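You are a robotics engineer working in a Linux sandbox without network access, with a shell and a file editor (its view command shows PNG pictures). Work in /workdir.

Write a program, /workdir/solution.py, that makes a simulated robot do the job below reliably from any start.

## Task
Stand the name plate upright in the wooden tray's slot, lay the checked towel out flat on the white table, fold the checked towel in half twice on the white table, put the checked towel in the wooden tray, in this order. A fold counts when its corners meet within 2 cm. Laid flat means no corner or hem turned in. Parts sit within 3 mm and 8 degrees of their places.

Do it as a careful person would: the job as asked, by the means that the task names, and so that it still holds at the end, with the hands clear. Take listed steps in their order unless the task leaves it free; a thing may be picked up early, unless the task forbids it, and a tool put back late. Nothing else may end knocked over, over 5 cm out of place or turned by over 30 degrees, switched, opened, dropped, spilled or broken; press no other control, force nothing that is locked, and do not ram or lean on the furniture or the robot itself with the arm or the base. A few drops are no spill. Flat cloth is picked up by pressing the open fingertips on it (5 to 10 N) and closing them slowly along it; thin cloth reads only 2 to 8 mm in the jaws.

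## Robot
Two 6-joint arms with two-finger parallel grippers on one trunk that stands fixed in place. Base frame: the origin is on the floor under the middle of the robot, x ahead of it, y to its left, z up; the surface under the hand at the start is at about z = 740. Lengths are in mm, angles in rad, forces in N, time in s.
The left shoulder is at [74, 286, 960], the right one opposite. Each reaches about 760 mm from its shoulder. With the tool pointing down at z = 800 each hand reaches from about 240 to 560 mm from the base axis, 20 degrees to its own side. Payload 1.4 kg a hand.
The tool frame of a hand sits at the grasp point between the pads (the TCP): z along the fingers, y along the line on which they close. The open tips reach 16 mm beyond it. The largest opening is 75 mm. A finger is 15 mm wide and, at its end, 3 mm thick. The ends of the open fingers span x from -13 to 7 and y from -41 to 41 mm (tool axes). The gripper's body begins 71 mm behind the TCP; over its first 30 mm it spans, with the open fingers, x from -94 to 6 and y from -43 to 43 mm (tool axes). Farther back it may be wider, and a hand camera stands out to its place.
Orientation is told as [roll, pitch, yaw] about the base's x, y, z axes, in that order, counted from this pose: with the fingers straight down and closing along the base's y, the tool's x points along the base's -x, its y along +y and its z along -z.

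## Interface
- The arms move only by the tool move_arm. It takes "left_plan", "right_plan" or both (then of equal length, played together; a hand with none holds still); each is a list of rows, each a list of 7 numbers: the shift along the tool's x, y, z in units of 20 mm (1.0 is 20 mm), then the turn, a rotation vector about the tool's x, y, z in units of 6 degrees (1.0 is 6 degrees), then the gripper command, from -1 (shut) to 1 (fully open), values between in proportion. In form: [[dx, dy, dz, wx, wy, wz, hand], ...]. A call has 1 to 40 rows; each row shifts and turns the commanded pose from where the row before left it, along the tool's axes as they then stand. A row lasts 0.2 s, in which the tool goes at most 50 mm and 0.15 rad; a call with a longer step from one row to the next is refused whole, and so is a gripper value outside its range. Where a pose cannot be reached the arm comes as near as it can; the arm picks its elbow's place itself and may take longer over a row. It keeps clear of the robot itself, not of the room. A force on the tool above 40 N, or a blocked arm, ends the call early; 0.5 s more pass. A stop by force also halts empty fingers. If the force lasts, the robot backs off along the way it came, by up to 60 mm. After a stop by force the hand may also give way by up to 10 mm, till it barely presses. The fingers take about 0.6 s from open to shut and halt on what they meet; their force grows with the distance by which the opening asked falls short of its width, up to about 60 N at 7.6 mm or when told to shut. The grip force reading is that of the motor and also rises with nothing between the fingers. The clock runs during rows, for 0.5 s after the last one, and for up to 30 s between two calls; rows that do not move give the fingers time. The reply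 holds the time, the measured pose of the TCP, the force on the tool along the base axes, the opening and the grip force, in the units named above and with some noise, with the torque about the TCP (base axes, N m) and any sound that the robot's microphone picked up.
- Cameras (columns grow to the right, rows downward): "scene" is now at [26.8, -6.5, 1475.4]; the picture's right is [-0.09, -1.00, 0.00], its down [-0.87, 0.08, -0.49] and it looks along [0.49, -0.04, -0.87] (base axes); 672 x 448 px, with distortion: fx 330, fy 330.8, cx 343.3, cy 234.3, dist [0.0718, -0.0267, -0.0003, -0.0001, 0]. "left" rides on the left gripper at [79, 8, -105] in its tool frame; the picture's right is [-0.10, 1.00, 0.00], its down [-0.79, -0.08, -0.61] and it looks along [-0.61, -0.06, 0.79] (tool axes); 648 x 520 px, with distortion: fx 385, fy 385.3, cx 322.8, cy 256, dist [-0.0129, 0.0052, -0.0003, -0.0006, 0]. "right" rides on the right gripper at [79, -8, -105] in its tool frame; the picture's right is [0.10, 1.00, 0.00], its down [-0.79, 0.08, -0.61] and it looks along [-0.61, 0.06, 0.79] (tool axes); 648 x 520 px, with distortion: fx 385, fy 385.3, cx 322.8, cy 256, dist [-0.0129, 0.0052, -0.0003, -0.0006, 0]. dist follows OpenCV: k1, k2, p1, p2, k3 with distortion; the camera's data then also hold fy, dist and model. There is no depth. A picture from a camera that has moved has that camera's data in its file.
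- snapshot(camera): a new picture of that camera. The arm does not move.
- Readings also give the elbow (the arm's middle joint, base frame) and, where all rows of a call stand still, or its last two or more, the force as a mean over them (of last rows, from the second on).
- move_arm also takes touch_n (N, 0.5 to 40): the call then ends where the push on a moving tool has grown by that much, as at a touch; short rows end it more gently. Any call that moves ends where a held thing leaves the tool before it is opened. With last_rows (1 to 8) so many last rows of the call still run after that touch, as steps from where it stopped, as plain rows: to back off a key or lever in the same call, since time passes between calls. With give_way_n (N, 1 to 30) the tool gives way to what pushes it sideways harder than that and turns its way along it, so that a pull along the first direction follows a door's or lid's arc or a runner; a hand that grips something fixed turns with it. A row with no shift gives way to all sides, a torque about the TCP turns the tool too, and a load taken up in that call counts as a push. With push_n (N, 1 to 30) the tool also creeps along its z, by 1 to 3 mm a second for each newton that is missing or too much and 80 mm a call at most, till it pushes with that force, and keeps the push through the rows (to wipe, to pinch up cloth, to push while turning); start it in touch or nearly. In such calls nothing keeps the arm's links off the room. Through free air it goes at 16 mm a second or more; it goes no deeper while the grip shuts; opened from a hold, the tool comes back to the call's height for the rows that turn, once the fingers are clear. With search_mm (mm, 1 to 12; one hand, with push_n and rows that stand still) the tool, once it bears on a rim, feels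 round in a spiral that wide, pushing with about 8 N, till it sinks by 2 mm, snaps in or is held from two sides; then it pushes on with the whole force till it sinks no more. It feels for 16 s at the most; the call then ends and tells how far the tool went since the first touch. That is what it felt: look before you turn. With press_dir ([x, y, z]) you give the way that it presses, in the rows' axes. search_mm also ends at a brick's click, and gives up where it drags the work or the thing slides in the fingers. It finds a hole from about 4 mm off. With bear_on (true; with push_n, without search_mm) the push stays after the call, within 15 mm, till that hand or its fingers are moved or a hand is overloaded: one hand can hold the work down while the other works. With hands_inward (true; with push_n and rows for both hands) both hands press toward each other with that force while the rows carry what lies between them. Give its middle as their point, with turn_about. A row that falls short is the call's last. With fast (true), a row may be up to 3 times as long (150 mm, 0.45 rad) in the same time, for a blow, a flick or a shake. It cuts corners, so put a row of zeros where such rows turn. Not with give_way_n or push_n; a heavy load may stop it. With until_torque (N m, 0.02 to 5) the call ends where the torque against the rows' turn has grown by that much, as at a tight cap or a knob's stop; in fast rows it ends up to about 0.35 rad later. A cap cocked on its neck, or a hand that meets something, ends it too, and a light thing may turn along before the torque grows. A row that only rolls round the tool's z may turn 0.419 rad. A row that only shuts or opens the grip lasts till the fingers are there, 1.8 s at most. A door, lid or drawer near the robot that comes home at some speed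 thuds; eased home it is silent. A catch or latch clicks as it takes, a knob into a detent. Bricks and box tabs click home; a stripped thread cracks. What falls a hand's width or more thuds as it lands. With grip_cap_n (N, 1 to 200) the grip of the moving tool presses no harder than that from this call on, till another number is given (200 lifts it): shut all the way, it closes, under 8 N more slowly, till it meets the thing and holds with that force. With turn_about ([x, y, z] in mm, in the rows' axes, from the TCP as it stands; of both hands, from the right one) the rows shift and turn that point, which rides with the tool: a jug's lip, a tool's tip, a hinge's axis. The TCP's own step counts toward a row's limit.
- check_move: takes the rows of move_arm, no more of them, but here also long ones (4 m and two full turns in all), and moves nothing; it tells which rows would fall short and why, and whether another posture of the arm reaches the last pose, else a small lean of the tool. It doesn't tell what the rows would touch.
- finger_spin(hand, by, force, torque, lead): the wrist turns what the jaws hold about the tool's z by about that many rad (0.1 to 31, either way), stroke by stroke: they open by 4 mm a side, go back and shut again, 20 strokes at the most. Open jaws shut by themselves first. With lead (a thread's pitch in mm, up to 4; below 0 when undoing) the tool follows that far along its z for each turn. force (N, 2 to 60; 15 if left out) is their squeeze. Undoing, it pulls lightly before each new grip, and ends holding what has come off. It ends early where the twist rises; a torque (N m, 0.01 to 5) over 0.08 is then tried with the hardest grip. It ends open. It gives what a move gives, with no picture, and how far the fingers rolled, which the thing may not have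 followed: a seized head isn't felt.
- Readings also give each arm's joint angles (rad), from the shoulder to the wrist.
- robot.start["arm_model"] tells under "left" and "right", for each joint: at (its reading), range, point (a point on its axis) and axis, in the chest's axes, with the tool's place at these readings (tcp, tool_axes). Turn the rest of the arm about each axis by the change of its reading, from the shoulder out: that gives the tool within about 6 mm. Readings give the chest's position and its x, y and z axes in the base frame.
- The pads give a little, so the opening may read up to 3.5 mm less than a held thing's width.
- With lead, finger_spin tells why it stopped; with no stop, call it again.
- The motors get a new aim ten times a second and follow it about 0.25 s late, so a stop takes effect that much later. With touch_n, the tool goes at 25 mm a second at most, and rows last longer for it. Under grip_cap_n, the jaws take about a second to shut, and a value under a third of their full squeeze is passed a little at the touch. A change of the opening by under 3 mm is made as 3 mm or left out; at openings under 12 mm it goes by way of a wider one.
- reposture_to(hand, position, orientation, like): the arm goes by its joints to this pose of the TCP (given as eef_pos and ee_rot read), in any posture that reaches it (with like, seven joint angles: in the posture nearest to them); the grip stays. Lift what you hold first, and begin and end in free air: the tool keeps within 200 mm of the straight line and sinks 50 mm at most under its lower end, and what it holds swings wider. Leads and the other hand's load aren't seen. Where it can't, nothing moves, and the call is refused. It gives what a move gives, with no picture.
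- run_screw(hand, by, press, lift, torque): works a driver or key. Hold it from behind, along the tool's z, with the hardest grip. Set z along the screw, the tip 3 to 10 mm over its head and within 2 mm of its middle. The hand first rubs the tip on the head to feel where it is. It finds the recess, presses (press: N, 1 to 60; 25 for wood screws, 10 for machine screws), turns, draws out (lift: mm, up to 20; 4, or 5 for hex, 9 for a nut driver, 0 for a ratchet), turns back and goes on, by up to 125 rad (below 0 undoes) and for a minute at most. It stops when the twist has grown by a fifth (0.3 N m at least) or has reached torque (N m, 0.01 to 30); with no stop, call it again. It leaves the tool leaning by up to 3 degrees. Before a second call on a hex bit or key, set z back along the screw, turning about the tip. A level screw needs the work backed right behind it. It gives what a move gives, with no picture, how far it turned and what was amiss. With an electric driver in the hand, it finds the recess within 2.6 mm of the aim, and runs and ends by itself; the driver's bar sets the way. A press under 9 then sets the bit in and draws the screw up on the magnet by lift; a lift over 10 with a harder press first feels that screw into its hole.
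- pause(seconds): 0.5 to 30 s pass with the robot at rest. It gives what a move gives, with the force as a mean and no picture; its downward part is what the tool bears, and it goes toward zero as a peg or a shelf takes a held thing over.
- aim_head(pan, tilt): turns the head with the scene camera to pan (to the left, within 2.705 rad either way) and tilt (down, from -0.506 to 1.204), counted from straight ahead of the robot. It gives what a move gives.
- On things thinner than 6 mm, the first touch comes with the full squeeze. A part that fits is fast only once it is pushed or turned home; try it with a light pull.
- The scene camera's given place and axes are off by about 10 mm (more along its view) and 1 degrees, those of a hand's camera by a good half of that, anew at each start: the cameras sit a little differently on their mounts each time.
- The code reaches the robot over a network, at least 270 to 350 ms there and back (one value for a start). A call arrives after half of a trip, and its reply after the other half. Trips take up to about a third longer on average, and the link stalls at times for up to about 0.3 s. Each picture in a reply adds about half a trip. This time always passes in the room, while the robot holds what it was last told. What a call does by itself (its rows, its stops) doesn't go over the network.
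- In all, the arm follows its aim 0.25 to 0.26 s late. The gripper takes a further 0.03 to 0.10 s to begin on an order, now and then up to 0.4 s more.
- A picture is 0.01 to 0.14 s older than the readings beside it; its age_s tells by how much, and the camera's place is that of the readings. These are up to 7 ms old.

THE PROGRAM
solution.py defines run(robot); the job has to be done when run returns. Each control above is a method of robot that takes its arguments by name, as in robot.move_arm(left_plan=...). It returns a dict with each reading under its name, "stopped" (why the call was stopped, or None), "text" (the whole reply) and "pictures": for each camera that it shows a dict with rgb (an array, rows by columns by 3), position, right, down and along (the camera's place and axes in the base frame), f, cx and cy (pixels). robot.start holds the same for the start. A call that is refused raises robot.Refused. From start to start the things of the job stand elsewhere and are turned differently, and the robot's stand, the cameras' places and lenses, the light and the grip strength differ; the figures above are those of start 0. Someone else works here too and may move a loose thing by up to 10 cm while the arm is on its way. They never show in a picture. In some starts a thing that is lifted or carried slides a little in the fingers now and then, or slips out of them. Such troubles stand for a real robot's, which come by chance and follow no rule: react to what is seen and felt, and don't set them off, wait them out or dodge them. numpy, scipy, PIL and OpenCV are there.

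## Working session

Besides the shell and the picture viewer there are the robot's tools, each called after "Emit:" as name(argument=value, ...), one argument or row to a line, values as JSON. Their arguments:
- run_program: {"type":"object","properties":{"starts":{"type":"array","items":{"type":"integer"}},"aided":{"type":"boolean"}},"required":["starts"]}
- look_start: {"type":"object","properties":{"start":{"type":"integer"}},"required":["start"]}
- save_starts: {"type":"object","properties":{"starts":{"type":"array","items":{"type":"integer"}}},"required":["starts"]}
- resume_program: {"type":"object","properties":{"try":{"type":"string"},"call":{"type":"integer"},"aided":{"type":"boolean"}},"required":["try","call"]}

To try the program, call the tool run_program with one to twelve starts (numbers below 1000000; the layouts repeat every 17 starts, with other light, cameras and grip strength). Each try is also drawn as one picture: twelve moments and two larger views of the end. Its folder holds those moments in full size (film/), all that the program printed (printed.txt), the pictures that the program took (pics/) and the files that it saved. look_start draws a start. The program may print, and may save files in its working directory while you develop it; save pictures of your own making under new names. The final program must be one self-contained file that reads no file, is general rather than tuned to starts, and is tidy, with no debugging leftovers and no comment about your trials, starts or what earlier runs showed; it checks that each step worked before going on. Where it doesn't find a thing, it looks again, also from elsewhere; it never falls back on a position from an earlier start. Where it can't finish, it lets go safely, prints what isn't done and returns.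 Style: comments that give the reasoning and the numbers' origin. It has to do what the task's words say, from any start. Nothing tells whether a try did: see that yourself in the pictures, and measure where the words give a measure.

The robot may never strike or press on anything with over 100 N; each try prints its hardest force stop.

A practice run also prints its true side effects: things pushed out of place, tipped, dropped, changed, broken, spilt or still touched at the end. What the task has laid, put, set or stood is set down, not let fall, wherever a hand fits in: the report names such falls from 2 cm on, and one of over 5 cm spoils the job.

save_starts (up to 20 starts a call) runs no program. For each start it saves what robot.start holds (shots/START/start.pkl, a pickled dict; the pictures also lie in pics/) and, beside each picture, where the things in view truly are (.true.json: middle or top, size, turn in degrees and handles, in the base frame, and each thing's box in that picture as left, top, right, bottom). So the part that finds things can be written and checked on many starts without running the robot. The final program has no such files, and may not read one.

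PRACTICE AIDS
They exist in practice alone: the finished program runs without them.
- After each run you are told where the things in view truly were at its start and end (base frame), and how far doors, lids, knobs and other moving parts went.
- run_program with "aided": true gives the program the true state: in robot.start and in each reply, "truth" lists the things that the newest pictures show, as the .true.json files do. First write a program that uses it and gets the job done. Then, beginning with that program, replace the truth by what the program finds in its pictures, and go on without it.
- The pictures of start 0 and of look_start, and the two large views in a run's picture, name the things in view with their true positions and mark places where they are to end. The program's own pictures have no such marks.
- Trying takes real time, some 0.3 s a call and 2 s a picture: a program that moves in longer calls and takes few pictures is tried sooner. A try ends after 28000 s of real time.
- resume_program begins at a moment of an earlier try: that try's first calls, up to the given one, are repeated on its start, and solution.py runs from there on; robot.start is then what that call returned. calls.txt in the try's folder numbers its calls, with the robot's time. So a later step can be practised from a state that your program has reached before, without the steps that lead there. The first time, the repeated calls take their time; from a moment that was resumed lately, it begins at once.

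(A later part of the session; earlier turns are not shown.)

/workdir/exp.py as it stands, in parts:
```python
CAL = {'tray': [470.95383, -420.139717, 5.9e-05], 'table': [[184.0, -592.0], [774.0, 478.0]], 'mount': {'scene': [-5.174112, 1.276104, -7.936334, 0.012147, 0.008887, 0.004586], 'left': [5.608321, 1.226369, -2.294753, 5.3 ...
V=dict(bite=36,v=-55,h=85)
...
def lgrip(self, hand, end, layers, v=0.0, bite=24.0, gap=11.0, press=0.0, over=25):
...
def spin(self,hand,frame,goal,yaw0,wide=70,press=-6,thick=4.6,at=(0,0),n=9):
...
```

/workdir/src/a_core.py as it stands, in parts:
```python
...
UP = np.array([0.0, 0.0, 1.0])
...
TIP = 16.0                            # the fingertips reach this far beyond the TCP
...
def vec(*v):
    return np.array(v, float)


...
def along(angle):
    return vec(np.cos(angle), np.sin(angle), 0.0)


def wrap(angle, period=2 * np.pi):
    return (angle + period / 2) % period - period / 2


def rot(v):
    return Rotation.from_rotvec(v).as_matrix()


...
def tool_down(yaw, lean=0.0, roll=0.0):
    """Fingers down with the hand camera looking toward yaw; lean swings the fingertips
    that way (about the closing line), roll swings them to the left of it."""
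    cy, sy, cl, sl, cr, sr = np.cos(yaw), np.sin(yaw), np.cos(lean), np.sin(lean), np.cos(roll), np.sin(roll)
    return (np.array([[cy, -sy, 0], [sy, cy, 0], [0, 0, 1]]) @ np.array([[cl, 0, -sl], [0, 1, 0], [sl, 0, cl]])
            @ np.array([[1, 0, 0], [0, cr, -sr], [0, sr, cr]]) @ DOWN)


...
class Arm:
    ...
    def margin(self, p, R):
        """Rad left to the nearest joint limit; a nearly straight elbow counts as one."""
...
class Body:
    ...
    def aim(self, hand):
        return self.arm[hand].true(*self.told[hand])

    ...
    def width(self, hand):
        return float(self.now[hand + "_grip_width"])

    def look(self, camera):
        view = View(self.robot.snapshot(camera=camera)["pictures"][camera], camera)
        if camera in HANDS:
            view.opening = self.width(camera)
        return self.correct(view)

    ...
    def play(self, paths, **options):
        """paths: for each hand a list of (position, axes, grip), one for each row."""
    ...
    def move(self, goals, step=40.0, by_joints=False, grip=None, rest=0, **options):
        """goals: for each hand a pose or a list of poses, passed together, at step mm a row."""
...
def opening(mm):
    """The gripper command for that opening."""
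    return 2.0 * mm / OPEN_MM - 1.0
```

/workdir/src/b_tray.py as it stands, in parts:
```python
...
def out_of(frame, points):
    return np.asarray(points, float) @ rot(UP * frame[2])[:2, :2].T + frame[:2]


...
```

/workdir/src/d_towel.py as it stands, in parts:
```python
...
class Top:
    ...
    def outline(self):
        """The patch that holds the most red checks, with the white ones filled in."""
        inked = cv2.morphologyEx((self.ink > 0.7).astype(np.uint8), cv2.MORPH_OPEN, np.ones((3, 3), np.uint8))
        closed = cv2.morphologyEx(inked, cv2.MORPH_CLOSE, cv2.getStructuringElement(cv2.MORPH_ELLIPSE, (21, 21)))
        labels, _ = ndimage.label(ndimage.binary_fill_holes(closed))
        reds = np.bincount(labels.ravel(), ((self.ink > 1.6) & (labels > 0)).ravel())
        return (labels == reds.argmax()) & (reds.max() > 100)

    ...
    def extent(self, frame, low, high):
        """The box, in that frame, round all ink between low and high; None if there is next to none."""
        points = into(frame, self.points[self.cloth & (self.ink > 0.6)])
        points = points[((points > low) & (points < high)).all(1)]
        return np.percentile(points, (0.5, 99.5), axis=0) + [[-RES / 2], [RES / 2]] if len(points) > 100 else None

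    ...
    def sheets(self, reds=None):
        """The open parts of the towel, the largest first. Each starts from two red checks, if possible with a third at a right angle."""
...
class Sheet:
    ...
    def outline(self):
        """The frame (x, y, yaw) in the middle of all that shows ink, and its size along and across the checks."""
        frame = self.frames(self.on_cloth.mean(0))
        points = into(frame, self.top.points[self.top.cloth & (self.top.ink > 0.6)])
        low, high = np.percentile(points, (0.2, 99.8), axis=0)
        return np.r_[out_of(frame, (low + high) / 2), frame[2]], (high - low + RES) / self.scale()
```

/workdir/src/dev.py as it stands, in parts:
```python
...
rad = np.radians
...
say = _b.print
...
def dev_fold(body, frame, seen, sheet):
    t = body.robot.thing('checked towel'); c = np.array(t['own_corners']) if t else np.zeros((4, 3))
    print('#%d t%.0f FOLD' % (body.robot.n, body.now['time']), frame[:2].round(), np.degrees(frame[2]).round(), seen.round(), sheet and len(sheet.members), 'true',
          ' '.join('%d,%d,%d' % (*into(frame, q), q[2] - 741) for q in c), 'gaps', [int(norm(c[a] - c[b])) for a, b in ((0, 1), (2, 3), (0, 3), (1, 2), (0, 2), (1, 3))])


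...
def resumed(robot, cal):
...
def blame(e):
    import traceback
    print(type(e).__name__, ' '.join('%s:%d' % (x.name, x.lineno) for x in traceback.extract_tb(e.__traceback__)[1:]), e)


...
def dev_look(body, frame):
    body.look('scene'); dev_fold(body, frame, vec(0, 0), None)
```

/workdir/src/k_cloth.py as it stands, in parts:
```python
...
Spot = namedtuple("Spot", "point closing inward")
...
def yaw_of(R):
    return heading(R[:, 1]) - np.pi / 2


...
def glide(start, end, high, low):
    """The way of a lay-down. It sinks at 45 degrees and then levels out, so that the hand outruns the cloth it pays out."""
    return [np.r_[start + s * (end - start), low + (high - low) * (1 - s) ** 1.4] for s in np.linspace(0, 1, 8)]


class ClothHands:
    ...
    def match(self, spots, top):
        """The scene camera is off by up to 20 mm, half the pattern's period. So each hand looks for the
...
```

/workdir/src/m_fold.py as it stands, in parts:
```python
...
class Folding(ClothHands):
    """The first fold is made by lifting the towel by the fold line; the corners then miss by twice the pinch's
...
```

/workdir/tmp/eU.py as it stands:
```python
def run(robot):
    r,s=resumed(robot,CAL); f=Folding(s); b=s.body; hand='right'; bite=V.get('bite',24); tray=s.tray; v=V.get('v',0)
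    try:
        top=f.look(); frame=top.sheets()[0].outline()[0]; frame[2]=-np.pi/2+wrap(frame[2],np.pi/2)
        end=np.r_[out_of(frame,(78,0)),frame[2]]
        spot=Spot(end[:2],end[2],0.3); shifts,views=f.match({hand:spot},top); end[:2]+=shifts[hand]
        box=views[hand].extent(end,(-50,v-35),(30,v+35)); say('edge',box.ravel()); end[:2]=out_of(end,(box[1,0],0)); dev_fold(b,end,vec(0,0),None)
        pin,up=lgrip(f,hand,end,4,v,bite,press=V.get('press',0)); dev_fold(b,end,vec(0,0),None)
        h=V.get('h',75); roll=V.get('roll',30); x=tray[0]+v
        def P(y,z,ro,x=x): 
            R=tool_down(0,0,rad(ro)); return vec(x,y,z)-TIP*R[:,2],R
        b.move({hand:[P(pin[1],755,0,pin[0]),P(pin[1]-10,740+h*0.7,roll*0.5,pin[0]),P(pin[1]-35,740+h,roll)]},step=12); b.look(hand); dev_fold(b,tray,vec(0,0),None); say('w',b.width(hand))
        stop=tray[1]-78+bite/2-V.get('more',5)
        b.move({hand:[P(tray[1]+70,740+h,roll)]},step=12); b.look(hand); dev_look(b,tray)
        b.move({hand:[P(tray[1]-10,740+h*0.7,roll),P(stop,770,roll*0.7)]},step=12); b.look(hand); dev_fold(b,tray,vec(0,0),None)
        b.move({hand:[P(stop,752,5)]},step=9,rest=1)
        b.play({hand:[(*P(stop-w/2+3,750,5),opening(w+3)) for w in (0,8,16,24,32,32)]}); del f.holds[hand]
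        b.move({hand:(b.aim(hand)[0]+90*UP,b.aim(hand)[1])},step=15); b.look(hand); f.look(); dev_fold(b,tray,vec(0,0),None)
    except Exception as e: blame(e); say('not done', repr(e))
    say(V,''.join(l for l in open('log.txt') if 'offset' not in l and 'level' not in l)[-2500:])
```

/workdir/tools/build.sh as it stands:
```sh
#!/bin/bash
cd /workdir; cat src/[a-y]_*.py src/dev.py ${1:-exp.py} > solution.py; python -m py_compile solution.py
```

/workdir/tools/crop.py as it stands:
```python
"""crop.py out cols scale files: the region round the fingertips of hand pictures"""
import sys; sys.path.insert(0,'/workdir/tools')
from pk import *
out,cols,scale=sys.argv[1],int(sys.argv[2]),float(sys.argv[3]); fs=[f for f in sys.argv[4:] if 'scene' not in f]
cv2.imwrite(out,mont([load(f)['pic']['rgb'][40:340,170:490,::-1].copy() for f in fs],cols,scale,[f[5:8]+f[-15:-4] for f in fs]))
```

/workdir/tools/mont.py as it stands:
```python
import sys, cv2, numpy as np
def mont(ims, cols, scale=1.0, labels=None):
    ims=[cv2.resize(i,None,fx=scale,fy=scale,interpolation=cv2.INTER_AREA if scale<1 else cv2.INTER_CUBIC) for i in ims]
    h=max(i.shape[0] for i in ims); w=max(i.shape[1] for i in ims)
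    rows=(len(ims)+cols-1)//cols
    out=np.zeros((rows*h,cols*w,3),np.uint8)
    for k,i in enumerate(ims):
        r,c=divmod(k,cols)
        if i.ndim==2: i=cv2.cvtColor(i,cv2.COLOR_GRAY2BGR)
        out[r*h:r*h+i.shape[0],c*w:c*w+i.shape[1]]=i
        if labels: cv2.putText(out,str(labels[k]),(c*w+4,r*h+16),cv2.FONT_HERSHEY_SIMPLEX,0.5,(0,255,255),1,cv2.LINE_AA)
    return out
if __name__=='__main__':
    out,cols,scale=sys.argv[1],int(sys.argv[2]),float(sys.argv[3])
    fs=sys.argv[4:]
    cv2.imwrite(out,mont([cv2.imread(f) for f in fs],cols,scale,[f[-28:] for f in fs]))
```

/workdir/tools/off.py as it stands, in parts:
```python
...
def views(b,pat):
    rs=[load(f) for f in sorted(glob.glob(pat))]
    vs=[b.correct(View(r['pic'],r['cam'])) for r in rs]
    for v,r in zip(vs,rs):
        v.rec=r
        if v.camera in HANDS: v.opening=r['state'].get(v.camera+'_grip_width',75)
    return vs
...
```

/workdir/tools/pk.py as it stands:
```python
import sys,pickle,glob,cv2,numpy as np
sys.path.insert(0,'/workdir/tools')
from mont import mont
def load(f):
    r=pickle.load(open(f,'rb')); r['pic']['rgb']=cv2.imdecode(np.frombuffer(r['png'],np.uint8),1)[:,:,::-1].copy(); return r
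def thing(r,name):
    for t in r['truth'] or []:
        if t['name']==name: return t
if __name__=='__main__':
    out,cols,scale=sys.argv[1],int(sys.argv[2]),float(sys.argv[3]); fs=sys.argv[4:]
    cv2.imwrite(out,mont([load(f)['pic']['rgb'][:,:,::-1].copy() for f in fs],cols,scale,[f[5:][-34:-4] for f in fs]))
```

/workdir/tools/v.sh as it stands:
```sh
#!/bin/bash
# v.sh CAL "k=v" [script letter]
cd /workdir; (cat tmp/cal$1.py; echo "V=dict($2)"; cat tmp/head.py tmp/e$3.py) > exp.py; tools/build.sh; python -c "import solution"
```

Emit:
resume_program(
  try="081_start5",
  call=186,
  aided=true,
)

```text
start 5: the program ran to its end; ended at 440 s after 26 calls; force stops 0; side effects: none; picture: runs/091_start5/film.png
truly, at the start (base frame, mm): name plate middle [238.0, -357.0, 768.0], turned -58.0 degrees; checked towel middle [447.0, 238.0, 759.0], its own corners [[408.0, 245.0, 741.0], [339.0, 164.0, 770.0], [445.0, 144.0, 741.0], [608.0, 287.0, 741.0]], 30% lying open; white table top [480.0, -55.0, 740.0], turned -90.0 degrees; linen tray top [470.0, -420.0, 746.0], turned -90.0 degrees; wooden tray middle [461.0, -420.0, 755.0], turned -90.0 degrees
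truly, at the end (base frame, mm): name plate middle [238.0, -357.0, 768.0], turned -58.0 degrees; checked towel middle [443.0, -414.0, 750.0], its own corners [[332.0, -381.0, 773.0], [338.0, -382.0, 766.0], [332.0, -364.0, 768.0], [332.0, -365.0, 770.0]], 26% lying open; white table top [480.0, -55.0, 740.0], turned -90.0 degrees; linen tray top [470.0, -420.0, 746.0], turned -90.0 degrees; wooden tray middle [461.0, -420.0, 755.0], turned -90.0 degrees
edge [-49.9 -73.9   4.4 -19.4]
#12 closed right -55 9.0 [ 5.1 -4.1 -1.3]
w 8.2
{'bite': 36, 'v': -55, 'h': 85} #6 t409 FOLD [ 470. -248.] -91.0 [0. 0.] None true -146,-114,3 -147,-108,5 -153,-115,0 -159,-110,0 gaps [6, 7, 13, 10, 7, 13]
#13 t420 FOLD [ 470. -248.] -91.0 [0. 0.] None true -142,-118,4 -143,-111,5 -146,-119,0 -152,-114,0 gaps [7, 7, 11, 9, 5, 10]
#15 t424 FOLD [ 471. -420.] 0.0 [0. 0.] None true -132,249,3 -124,245,5 -135,255,0 -132,261,1 gaps [9, 6, 12, 15, 7, 18]
#18 t427 FOLD [ 471. -420.] 0.0 [0. 0.] None true -142,139,3 -130,141,5 -148,147,0 -145,151,1 gaps [12, 5, 12, 19, 10, 18]
#20 t431 FOLD [ 471. -420.] 0.0 [0. 0.] None true -138,39,32 -132,37,25 -138,56,26 -138,54,29 gaps [9, 3, 15, 19, 18, 18]
#26 t439 FOLD [ 471. -420.] 0.0 [0. 0.] None true -138,39,32 -132,38,25 -138,56,27 -138,55,29 gaps [9, 2, 16, 19, 17, 18]
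```

```bash
cd /workdir; sed -i "s/P(tray\[1\]-10,740+h\*0.7,roll),P(stop,770,roll\*0.7)/P(tray[1]+V.get('y2',-10),740+V.get('h2',h*0.7),roll),P(stop,770,roll*0.7)/; s/x=tray\[0\]+v$/x=tray[0]+v+V.get('dx',0)/" tmp/eU.py && tools/v.sh 57_5 "bite=34,v=-15,h=112,h2=100,y2=5,dx=8" U
```

```text
(no output)
```

Emit:
resume_program(
  try="081_start5",
  call=186,
  aided=true,
)

```text
start 5: the program ran to its end; ended at 440 s after 25 calls; force stops 0; side effects: none; picture: runs/092_start5/film.png
truly, at the start (base frame, mm): name plate middle [238.0, -357.0, 768.0], turned -58.0 degrees; checked towel middle [447.0, 238.0, 759.0], its own corners [[408.0, 245.0, 741.0], [339.0, 164.0, 770.0], [445.0, 144.0, 741.0], [608.0, 287.0, 741.0]], 30% lying open; white table top [480.0, -55.0, 740.0], turned -90.0 degrees; linen tray top [470.0, -420.0, 746.0], turned -90.0 degrees; wooden tray middle [461.0, -420.0, 755.0], turned -90.0 degrees
truly, at the end (base frame, mm): name plate middle [238.0, -357.0, 768.0], turned -58.0 degrees; checked towel middle [471.0, -363.0, 755.0], its own corners [[356.0, -381.0, 747.0], [372.0, -377.0, 749.0], [499.0, -177.0, 741.0], [506.0, -181.0, 742.0]], 36% lying open; white table top [480.0, -55.0, 740.0], turned -90.0 degrees; linen tray top [470.0, -420.0, 746.0], turned -90.0 degrees; wooden tray middle [461.0, -420.0, 755.0], turned -90.0 degrees
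edge [-50.2 -49.9   2.3  20.6]
#11 closed right -15 10.1 [ 5.5 -4.7 -1.3]
w 7.0
{'bite': 34, 'v': -15, 'h': 112, 'h2': 100, 'y2': 5, 'dx': 8} #6 t409 FOLD [ 470. -247.] -91.0 [0. 0.] None true -146,-114,3 -147,-108,5 -153,-115,0 -159,-110,0 gaps [6, 7, 13, 10, 7, 13]
#12 t419 FOLD [ 470. -247.] -91.0 [0. 0.] None true -147,-112,3 -148,-105,5 -152,-113,0 -159,-108,0 gaps [7, 8, 13, 10, 5, 12]
#14 t423 FOLD [ 471. -420.] 0.0 [0. 0.] None true -106,202,5 -94,206,6 -106,335,0 -101,339,1 gaps [12, 6, 137, 129, 133, 133]
#17 t426 FOLD [ 471. -420.] 0.0 [0. 0.] None true -98,130,5 -84,137,8 -56,324,0 -49,326,1 gaps [15, 7, 202, 189, 198, 192]
#19 t431 FOLD [ 471. -420.] 0.0 [0. 0.] None true -109,38,6 -94,43,8 27,245,0 34,241,1 gaps [15, 8, 248, 236, 248, 236]
#25 t439 FOLD [ 471. -420.] 0.0 [0. 0.] None true -114,39,6 -98,43,8 28,243,0 35,239,1 gaps [16, 8, 250, 237, 249, 237]
```

```bash
cd /workdir && ls runs/091_start5/*.pkl runs/092_start5/*.pkl | tr '\n' ' '; python tools/crop.py tmp/a.png 3 1.9 runs/083_start5/s013_right.pkl runs/091_start5/s013_right.pkl runs/092_start5/s012_right.pkl runs/083_start5/s015_right.pkl runs/091_start5/s015_right.pkl runs/092_start5/s014_right.pkl
```

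```text
runs/091_start5/cal.pkl runs/091_start5/s002_scene.pkl runs/091_start5/s004_right.pkl runs/091_start5/s006_right.pkl runs/091_start5/s013_right.pkl runs/091_start5/s015_right.pkl runs/091_start5/s017_right.pkl runs/091_start5/s018_scene.pkl runs/091_start5/s020_right.pkl runs/091_start5/s024_right.pkl runs/091_start5/s026_scene.pkl runs/092_start5/cal.pkl runs/092_start5/s002_scene.pkl runs/092_start5/s004_right.pkl runs/092_start5/s006_right.pkl runs/092_start5/s012_right.pkl runs/092_start5/s014_right.pkl runs/092_start5/s016_right.pkl runs/092_start5/s017_scene.pkl runs/092_start5/s019_right.pkl runs/092_start5/s023_right.pkl runs/092_start5/s025_scene.pkl 
```

View /workdir/tmp/a.png

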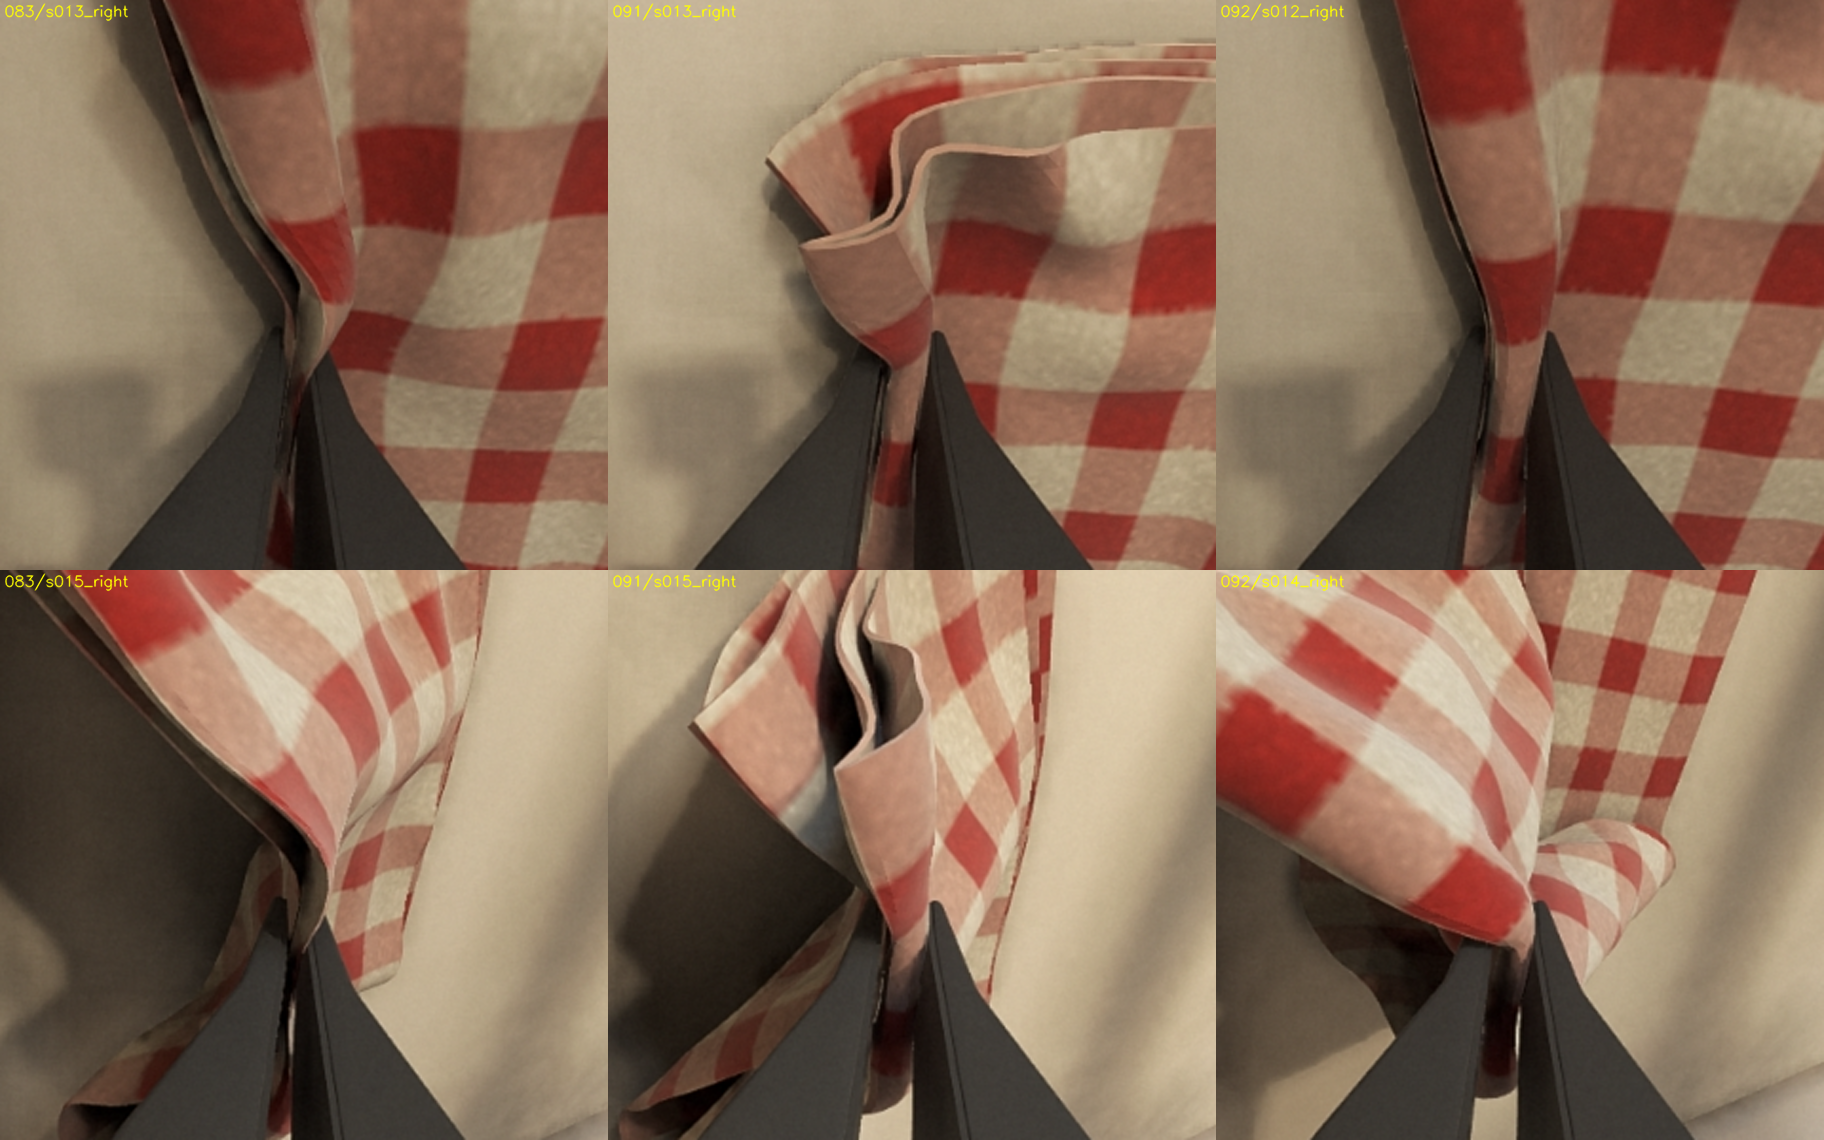

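```bash
cd /workdir; tools/v.sh 57_5 "bite=46,v=-15,h=100,h2=90,y2=5,dx=8,more=15" U
```

```text
(no output)
```

Emit:
resume_program(
  try="081_start5",
  call=186,
  aided=true,
)

```text
start 5: the program ran to its end; ended at 441 s after 25 calls; force stops 0; side effects: none; picture: runs/093_start5/film.png
truly, at the start (base frame, mm): name plate middle [238.0, -357.0, 768.0], turned -58.0 degrees; checked towel middle [447.0, 238.0, 759.0], its own corners [[408.0, 245.0, 741.0], [339.0, 164.0, 770.0], [445.0, 144.0, 741.0], [608.0, 287.0, 741.0]], 30% lying open; white table top [480.0, -55.0, 740.0], turned -90.0 degrees; linen tray top [470.0, -420.0, 746.0], turned -90.0 degrees; wooden tray middle [461.0, -420.0, 755.0], turned -90.0 degrees
truly, at the end (base frame, mm): name plate middle [238.0, -357.0, 768.0], turned -58.0 degrees; checked towel middle [468.0, -440.0, 753.0], its own corners [[360.0, -372.0, 749.0], [363.0, -381.0, 750.0], [392.0, -361.0, 747.0], [364.0, -365.0, 747.0]], 24% lying open; white table top [480.0, -55.0, 740.0], turned -90.0 degrees; linen tray top [470.0, -420.0, 746.0], turned -90.0 degrees; wooden tray middle [461.0, -420.0, 755.0], turned -90.0 degrees
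edge [-50.2 -49.9   2.3  20.6]
#11 closed right -15 3.1 [ 4.7 -4.3 -1.4]
w 3.1
{'bite': 46, 'v': -15, 'h': 100, 'h2': 90, 'y2': 5, 'dx': 8, 'more': 15} #6 t409 FOLD [ 470. -247.] -91.0 [0. 0.] None true -146,-114,3 -147,-108,5 -153,-115,0 -159,-110,0 gaps [6, 7, 13, 10, 7, 13]
#12 t419 FOLD [ 470. -247.] -91.0 [0. 0.] None true -138,-120,4 -139,-113,6 -140,-121,0 -148,-117,0 gaps [7, 8, 11, 10, 5, 11]
#14 t423 FOLD [ 471. -420.] 0.0 [0. 0.] None true -102,232,3 -96,232,5 -102,233,0 -100,241,0 gaps [6, 8, 9, 7, 3, 11]
#17 t426 FOLD [ 471. -420.] 0.0 [0. 0.] None true -105,141,9 -100,137,15 -105,139,0 -101,146,0 gaps [8, 8, 11, 15, 9, 17]
#19 t431 FOLD [ 471. -420.] 0.0 [0. 0.] None true -106,44,8 -102,35,9 -76,57,6 -103,53,6 gaps [9, 27, 9, 34, 32, 18]
#25 t440 FOLD [ 471. -420.] 0.0 [0. 0.] None true -110,48,8 -107,39,9 -78,59,6 -106,55,6 gaps [9, 28, 8, 35, 33, 16]
```

```bash
cd /workdir && python tools/pk.py tmp/a.png 3 0.95 runs/093_start5/s01[24679]*.pkl runs/093_start5/s023*.pkl; ls runs/093_start5/film | head -20
```

```text
00_401s.png
01_402s.png
02_402s.png
03_403s.png
04_403s.png
05_426s.png
06_426s.png
07_427s.png
08_427s.png
09_441s.png
10_441s.png
11_441s.png
```

View /workdir/tmp/a.png

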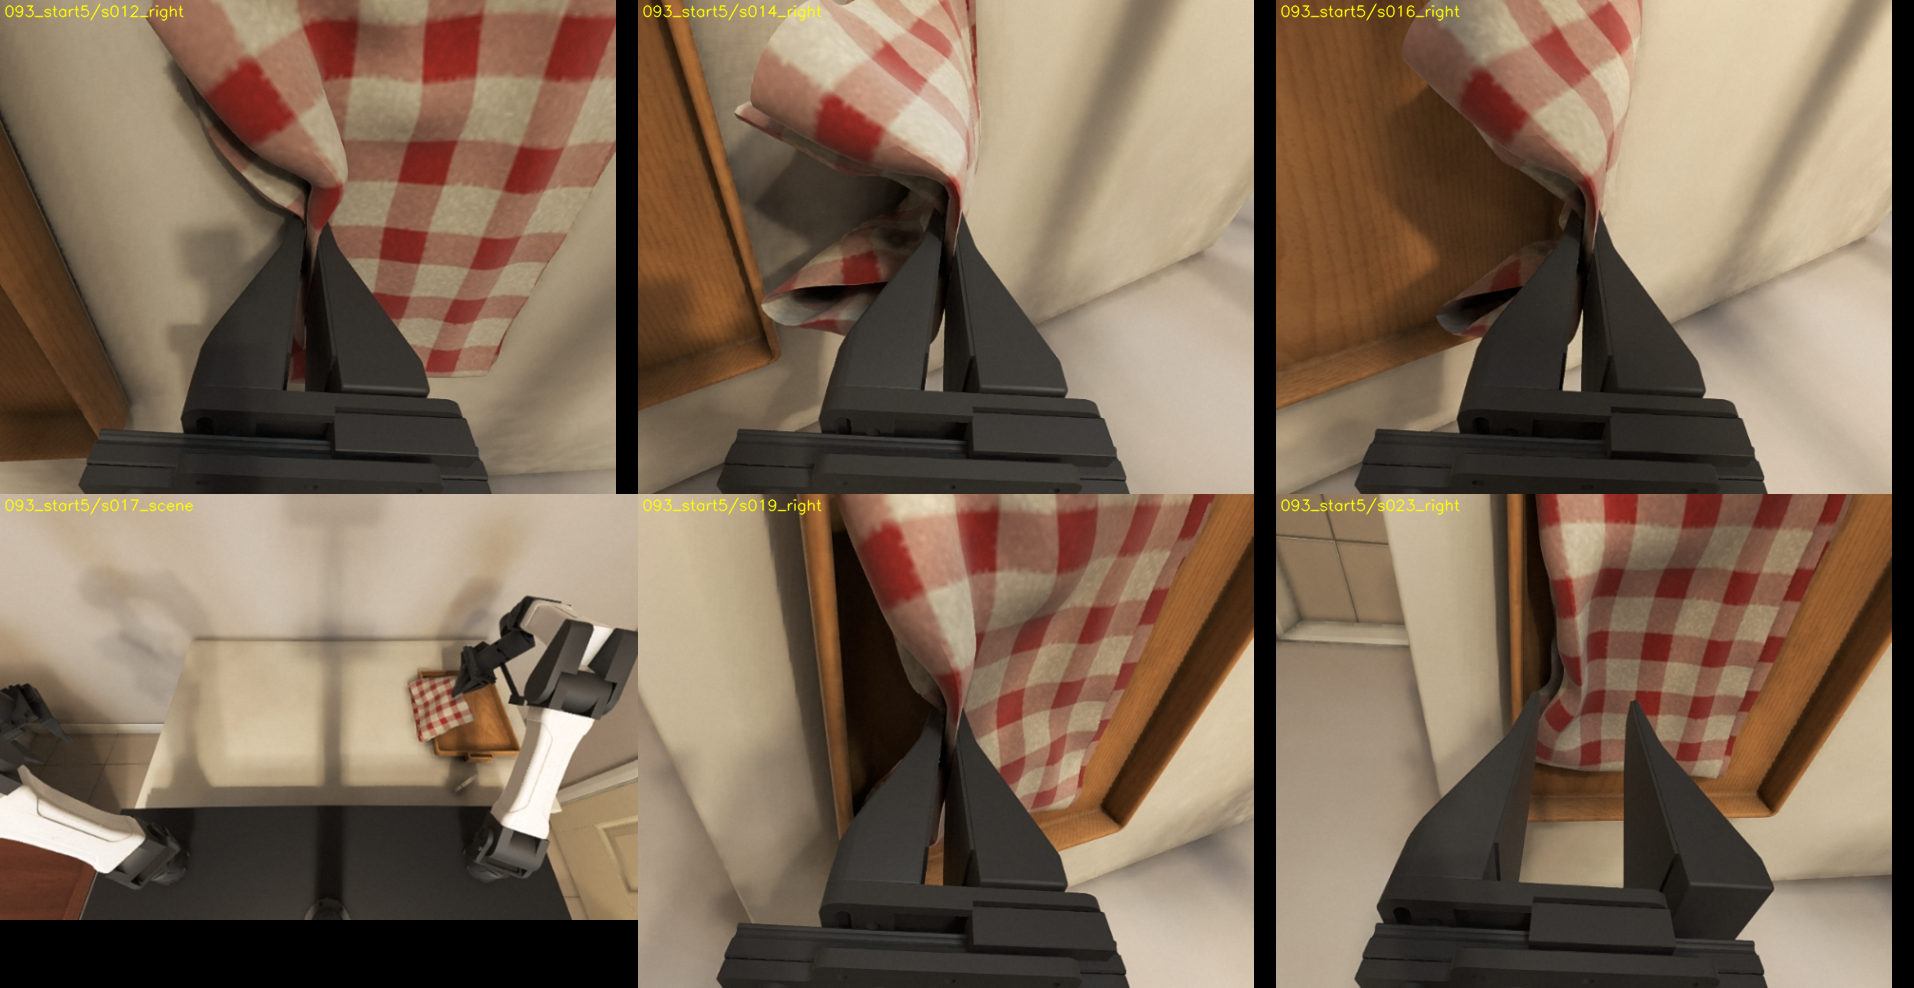

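```bash
cd /workdir; cat > tmp/eS.py <<'E'
def run(robot):
    r,s=resumed(robot,CAL); f=Folding(s); b=s.body; hand='right'; bite=V.get('bite',48); tray=s.tray; O=vec(0,0,0); Z=vec(0,0)
    try:
        b.move({'left':(vec(250,520,980),tool_down(0.5))},by_joints=True)
        end=vec(V.get('ex',305),V.get('ey',45),np.pi)
        pin,up=lgrip(f,hand,end,4,0,bite,press=V.get('press',0)); dev_fold(b,end,Z,None); yaw=yaw_of(up); say('yaw',yaw)
        def P(p,turn=0,tilt=0):
            R=rot(rad(tilt)*vec(0,1,0))@tool_down(yaw+rad(turn),rad(V.get('lean',0))); p=p-TIP*R[:,2]
            if b.arm[hand].margin(p,R)<0.03: say('margin',p,b.arm[hand].margin(p,R))
            return p,R
        b.move({hand:[P(pin+20*UP),P(pin+vec(10,0,60))]},step=12); b.look(hand); dev_fold(b,end,Z,None); say('w',b.width(hand))
        if V.get('stop'): raise Lost
        L=222-bite; v=V.get('v',35); x1=tray[0]-V.get('near',85); y=tray[1]+v
        b.move({hand:[P(vec(420,0,900)),P(vec(430,-100,770+L+50)),P(vec(tray[0]+V.get('x0',110),y+V.get('y0',-25),770+L+40),0,-25)]},step=20,rest=3); b.look(hand); dev_look(b,tray)
        way=glide(vec(tray[0]+V.get('x0',110),y+V.get('y0',-25)),vec(x1,y),750+L+20,765)
        b.move({hand:[P(w,0,t) for w,t in zip(way,np.linspace(-25,20,8))]},step=14); b.look(hand); dev_look(b,tray)
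        p,R=P(vec(x1,y,758),0,35); b.move({hand:(p,R)},step=10,rest=1); out=R[:,1]*np.sign(-R[0,1])
        b.play({hand:[(p+w/2*out,R,opening(w+9)) for w in (0,5,10,15,20,20)]}); del f.holds[hand]
        b.move({hand:(b.aim(hand)[0]-60*R[:,2]+10*UP,R)},step=12); b.look(hand); f.look(); dev_fold(b,tray,Z,None)
    except Exception as e: blame(e); say('not done', repr(e))
    say(V,''.join(l for l in open('log.txt') if 'offset' not in l and 'level' not in l)[-2500:])
E
tools/v.sh 57_5 "bite=50,ex=305,ey=45" S; tail -2 runs/090_start5/calls.txt
```

```text
207 440.6 s move_arm
208 440.9 s snapshot
```

Emit:
resume_program(
  try="090_start5",
  call=208,
  aided=true,
)

```text
start 5: the program ran to its end; ended at 498 s after 24 calls; force stops 0; side effects: none; picture: runs/094_start5/film.png
truly, at the start (base frame, mm): name plate middle [238.0, -357.0, 768.0], turned -58.0 degrees; checked towel middle [447.0, 238.0, 759.0], its own corners [[408.0, 245.0, 741.0], [339.0, 164.0, 770.0], [445.0, 144.0, 741.0], [608.0, 287.0, 741.0]], 30% lying open; white table top [480.0, -55.0, 740.0], turned -90.0 degrees; linen tray top [470.0, -420.0, 746.0], turned -90.0 degrees; wooden tray middle [461.0, -420.0, 755.0], turned -90.0 degrees
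truly, at the end (base frame, mm): name plate middle [238.0, -357.0, 768.0], turned -58.0 degrees; checked towel middle [467.0, -392.0, 759.0], its own corners [[423.0, -326.0, 789.0], [355.0, -356.0, 747.0], [356.0, -349.0, 753.0], [357.0, -340.0, 756.0]], 25% lying open; white table top [480.0, -55.0, 740.0], turned -90.0 degrees; linen tray top [470.0, -420.0, 746.0], turned -90.0 degrees; wooden tray middle [461.0, -420.0, 755.0], turned -90.0 degrees
#8 closed right 0 6.6 [2.8 3.9 1.7]
yaw -4.71238898038469
w 3.5
margin [420.   0. 916.] -1.0
margin [ 430. -100. 1008.] -0.2835288545050825
{'bite': 50, 'ex': 305, 'ey': 45} #9 t467 FOLD [305.  45.] 180.0 [0. 0.] None true -41,-35,10 -33,-34,7 -42,-38,30 -41,-47,35 gaps [8, 10, 27, 25, 20, 31]
#11 t470 FOLD [305.  45.] 180.0 [0. 0.] None true -21,-44,10 -47,-29,57 -55,-33,83 -56,-42,87 gaps [55, 9, 84, 27, 81, 34]
#14 t472 FOLD [ 471. -420.] 0.0 [0. 0.] None true -144,510,8 -75,461,140 -66,465,166 -65,474,170 gaps [156, 9, 183, 27, 181, 34]
#18 t486 FOLD [ 471. -420.] 0.0 [0. 0.] None true -50,93,49 -91,64,30 -74,68,52 -72,76,56 gaps [53, 9, 28, 28, 34, 34]
#24 t497 FOLD [ 471. -420.] 0.0 [0. 0.] None true -47,94,48 -115,64,6 -114,71,12 -113,80,15 gaps [85, 9, 75, 9, 79, 18]
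```

```bash
cd /workdir; cat > tmp/eT2.py <<'E'
def run(robot):
    r,s=resumed(robot,CAL); f=Folding(s); b=s.body; O=vec(0,0,0)
    try:
        top=f.look(); frame,size=top.sheets()[0].outline(); frame[2]=wrap(frame[2],np.pi/2); dev_fold(b,frame,size,None)
        spin(f,'right',frame,vec(430,-130,-np.pi/2),rad(70))
        top=f.look(); frame,size=top.sheets()[0].outline(); frame[2]=wrap(frame[2]+np.pi/2,np.pi/2)-np.pi/2; dev_fold(b,frame,size,None)
        hand='right'; end=np.r_[out_of(frame,(108,0)),frame[2]]
        spot=Spot(end[:2],end[2],0.3); shifts,views=f.match({hand:spot},top); end[:2]+=shifts[hand]
        box=views[hand].extent(end,(-50,-100),(30,100)); say('edge',end,box.ravel()); end[:2]=out_of(end,(box[1,0],box[:,1].mean())); dev_fold(b,end,vec(0,0),None); say(repr(end),np.degrees(end[2]))
    except Exception as e: blame(e); say('not done', repr(e))
    say(V,''.join(l for l in open('log.txt') if 'offset' not in l and 'level' not in l)[-2500:])
E
tools/v.sh 57_5 "" T2
```

```text
(no output)
```

Emit:
resume_program(
  try="090_start5",
  call=208,
  aided=true,
)

```text
start 5: the program ran to its end; ended at 473 s after 15 calls; force stops 0; side effects: none; picture: runs/095_start5/film.png
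truly, at the start (base frame, mm): name plate middle [238.0, -357.0, 768.0], turned -58.0 degrees; checked towel middle [447.0, 238.0, 759.0], its own corners [[408.0, 245.0, 741.0], [339.0, 164.0, 770.0], [445.0, 144.0, 741.0], [608.0, 287.0, 741.0]], 30% lying open; white table top [480.0, -55.0, 740.0], turned -90.0 degrees; linen tray top [470.0, -420.0, 746.0], turned -90.0 degrees; wooden tray middle [461.0, -420.0, 755.0], turned -90.0 degrees
truly, at the end (base frame, mm): name plate middle [238.0, -357.0, 768.0], turned -58.0 degrees; checked towel middle [418.0, -111.0, 744.0], its own corners [[443.0, 14.0, 742.0], [433.0, 19.0, 742.0], [439.0, 10.0, 744.0], [449.0, 13.0, 746.0]], 27% lying open; white table top [480.0, -55.0, 740.0], turned -90.0 degrees; wooden tray middle [461.0, -420.0, 755.0], turned -90.0 degrees
leans [0, 0, 0, 0, 0, 0, 0, 0, 0]
spin False [-0.19, 0.05, 0.05]
edge [ 465.3 -209.    -1.2] [-50.7 -74.9   5.3  97.6]
array([ 477.8, -209.4,   -1.2]) -66.46904612899966
{} #3 t447 FOLD [423.   6.] -3.0 [226. 167.] None true -113,73,1 -121,66,0 -110,68,3 -109,78,5 gaps [11, 10, 7, 11, 5, 18]
#11 t467 FOLD [ 422. -116.] -66.0 [225. 171.] None true -110,71,1 -119,63,1 -108,65,3 -107,76,5 gaps [11, 10, 7, 11, 6, 17]
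#15 t473 FOLD [ 478. -209.] -66.0 [0. 0.] None true -218,57,1 -227,50,1 -216,51,3 -215,62,5 gaps [11, 10, 7, 11, 6, 17]
```

```bash
cd /workdir && python tools/pk.py tmp/a.png 3 0.9 runs/095_start5/s01[135]*.pkl; cat > tmp/eB.py <<'E'
def run(robot):
    r,s=resumed(robot,CAL); f=Folding(s); b=s.body; hand='right'; bite=V.get('bite',36); tray=s.tray; O=vec(0,0,0); Z=vec(0,0)
    try:
        end=vec(477.8,-209.4,rad(-68)); v=V.get('v',0); end[:2]=out_of(end,(0,-8))
        pin,up=lgrip(f,hand,end,4,v,bite,press=V.get('press',0)); dev_fold(b,end,Z,None); yaw=yaw_of(up); out=along(end[2])
        def P(p,o,tilt=0):
            R=rot(rad(tilt)*along(o-np.pi/2))@tool_down(yaw+o-end[2]); p=p-TIP*R[:,2]
            if b.arm[hand].margin(p,R)<0.03: say('margin',p,b.arm[hand].margin(p,R))
            return p,R
        b.move({hand:[P(pin+20*UP,end[2]),P(pin-10*out+60*UP,end[2])]},step=12); b.look(hand); dev_fold(b,end,Z,None); say('w',b.width(hand))
        L=222-bite/2; x1=tray[0]-V.get('near',100); y=tray[1]-v; x0=tray[0]+V.get('x0',125)
        b.move({hand:[P(pin-90*out+(L+10)*UP,end[2]),P(pin-90*out+(L+70)*UP,end[2]),P(vec(x0,y,770+L+30),-np.pi,-20)]},step=20,rest=3); b.look(hand); dev_look(b,tray)
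        way=[vec(x0+s*(x1-x0),y,765+(L-10)*(1-s**V.get('pw',1.5))) for s in np.linspace(0,1,9)]
        poses=[P(w,-np.pi,t) for w,t in zip(way,np.linspace(-20,0,9))]
        b.move({hand:poses[:5]},step=14); b.look(hand); dev_look(b,tray)
        b.move({hand:poses[5:]},step=14); b.look(hand); dev_look(b,tray)
        p,R=P(vec(x1,y,756),-np.pi,V.get('tilt',15)); b.move({hand:(p,R)},step=10,rest=1); out=R[:,1]*np.sign(-R[0,1])
        b.play({hand:[(p+w/2*out,R,opening(w+6)) for w in (0,5,10,15,20,20)]}); del f.holds[hand]
        b.move({hand:(b.aim(hand)[0]-60*R[:,2]+10*UP,R)},step=12); b.look(hand); f.look(); dev_fold(b,tray,Z,None)
    except Exception as e: blame(e); say('not done', repr(e))
    say(V,''.join(l for l in open('log.txt') if 'offset' not in l and 'level' not in l)[-2500:])
E
tools/v.sh 57_5 "bite=34,v=0" B; tail -1 runs/095_start5/calls.txt
```

```text
223 472.9 s snapshot
```

Emit:
resume_program(
  try="095_start5",
  call=223,
  aided=true,
)

```text
start 5: the program ran to its end; ended at 514 s after 24 calls; force stops 0; side effects: none; picture: runs/096_start5/film.png
truly, at the start (base frame, mm): name plate middle [238.0, -357.0, 768.0], turned -58.0 degrees; checked towel middle [447.0, 238.0, 759.0], its own corners [[408.0, 245.0, 741.0], [339.0, 164.0, 770.0], [445.0, 144.0, 741.0], [608.0, 287.0, 741.0]], 30% lying open; white table top [480.0, -55.0, 740.0], turned -90.0 degrees; linen tray top [470.0, -420.0, 746.0], turned -90.0 degrees; wooden tray middle [461.0, -420.0, 755.0], turned -90.0 degrees
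truly, at the end (base frame, mm): name plate middle [238.0, -357.0, 768.0], turned -58.0 degrees; checked towel middle [493.0, -402.0, 758.0], its own corners [[582.0, -481.0, 747.0], [606.0, -307.0, 777.0], [631.0, -328.0, 765.0], [557.0, -480.0, 749.0]], 26% lying open; white table top [480.0, -55.0, 740.0], turned -90.0 degrees; linen tray top [470.0, -420.0, 746.0], turned -90.0 degrees; wooden tray middle [461.0, -420.0, 755.0], turned -90.0 degrees
#6 closed right 0 2.0 [13.2 -4.9 -1.7]
w 2.0
margin [423.9 -97.4 975.6] -0.17177426048799838
margin [ 423.9  -97.4 1035.6] -1.0
margin [ 590.5 -420.1 1020. ] -1.0
margin [ 590.5 -420.1  975. ] -1.0
{'bite': 34, 'v': 0} #7 t484 FOLD [ 470. -212.] -68.0 [0. 0.] None true -222,56,1 -231,47,1 -220,50,3 -211,62,8 gaps [12, 15, 14, 11, 6, 25]
#9 t486 FOLD [ 470. -212.] -68.0 [0. 0.] None true -232,53,1 -240,46,1 -230,48,3 -218,61,8 gaps [11, 19, 17, 10, 5, 28]
#12 t490 FOLD [ 471. -420.] 0.0 [0. 0.] None true -11,395,0 -23,401,0 -17,395,2 2,377,11 gaps [13, 28, 25, 8, 6, 37]
#15 t499 FOLD [ 471. -420.] 0.0 [0. 0.] None true 137,-46,6 128,134,23 151,123,19 121,-46,8 gaps [182, 172, 16, 25, 171, 181]
#18 t504 FOLD [ 471. -420.] 0.0 [0. 0.] None true 113,-59,7 135,115,37 161,94,24 88,-58,8 gaps [178, 170, 25, 35, 162, 182]
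#24 t513 FOLD [ 471. -420.] 0.0 [0. 0.] None true 111,-60,6 135,113,36 160,92,24 86,-59,8 gaps [178, 169, 25, 34, 161, 181]
```

```bash
cd /workdir && python tools/pk.py tmp/a.png 4 0.72 runs/095_start5/s01[35]*.pkl runs/096_start5/s*.pkl
```

```text
(no output)
```

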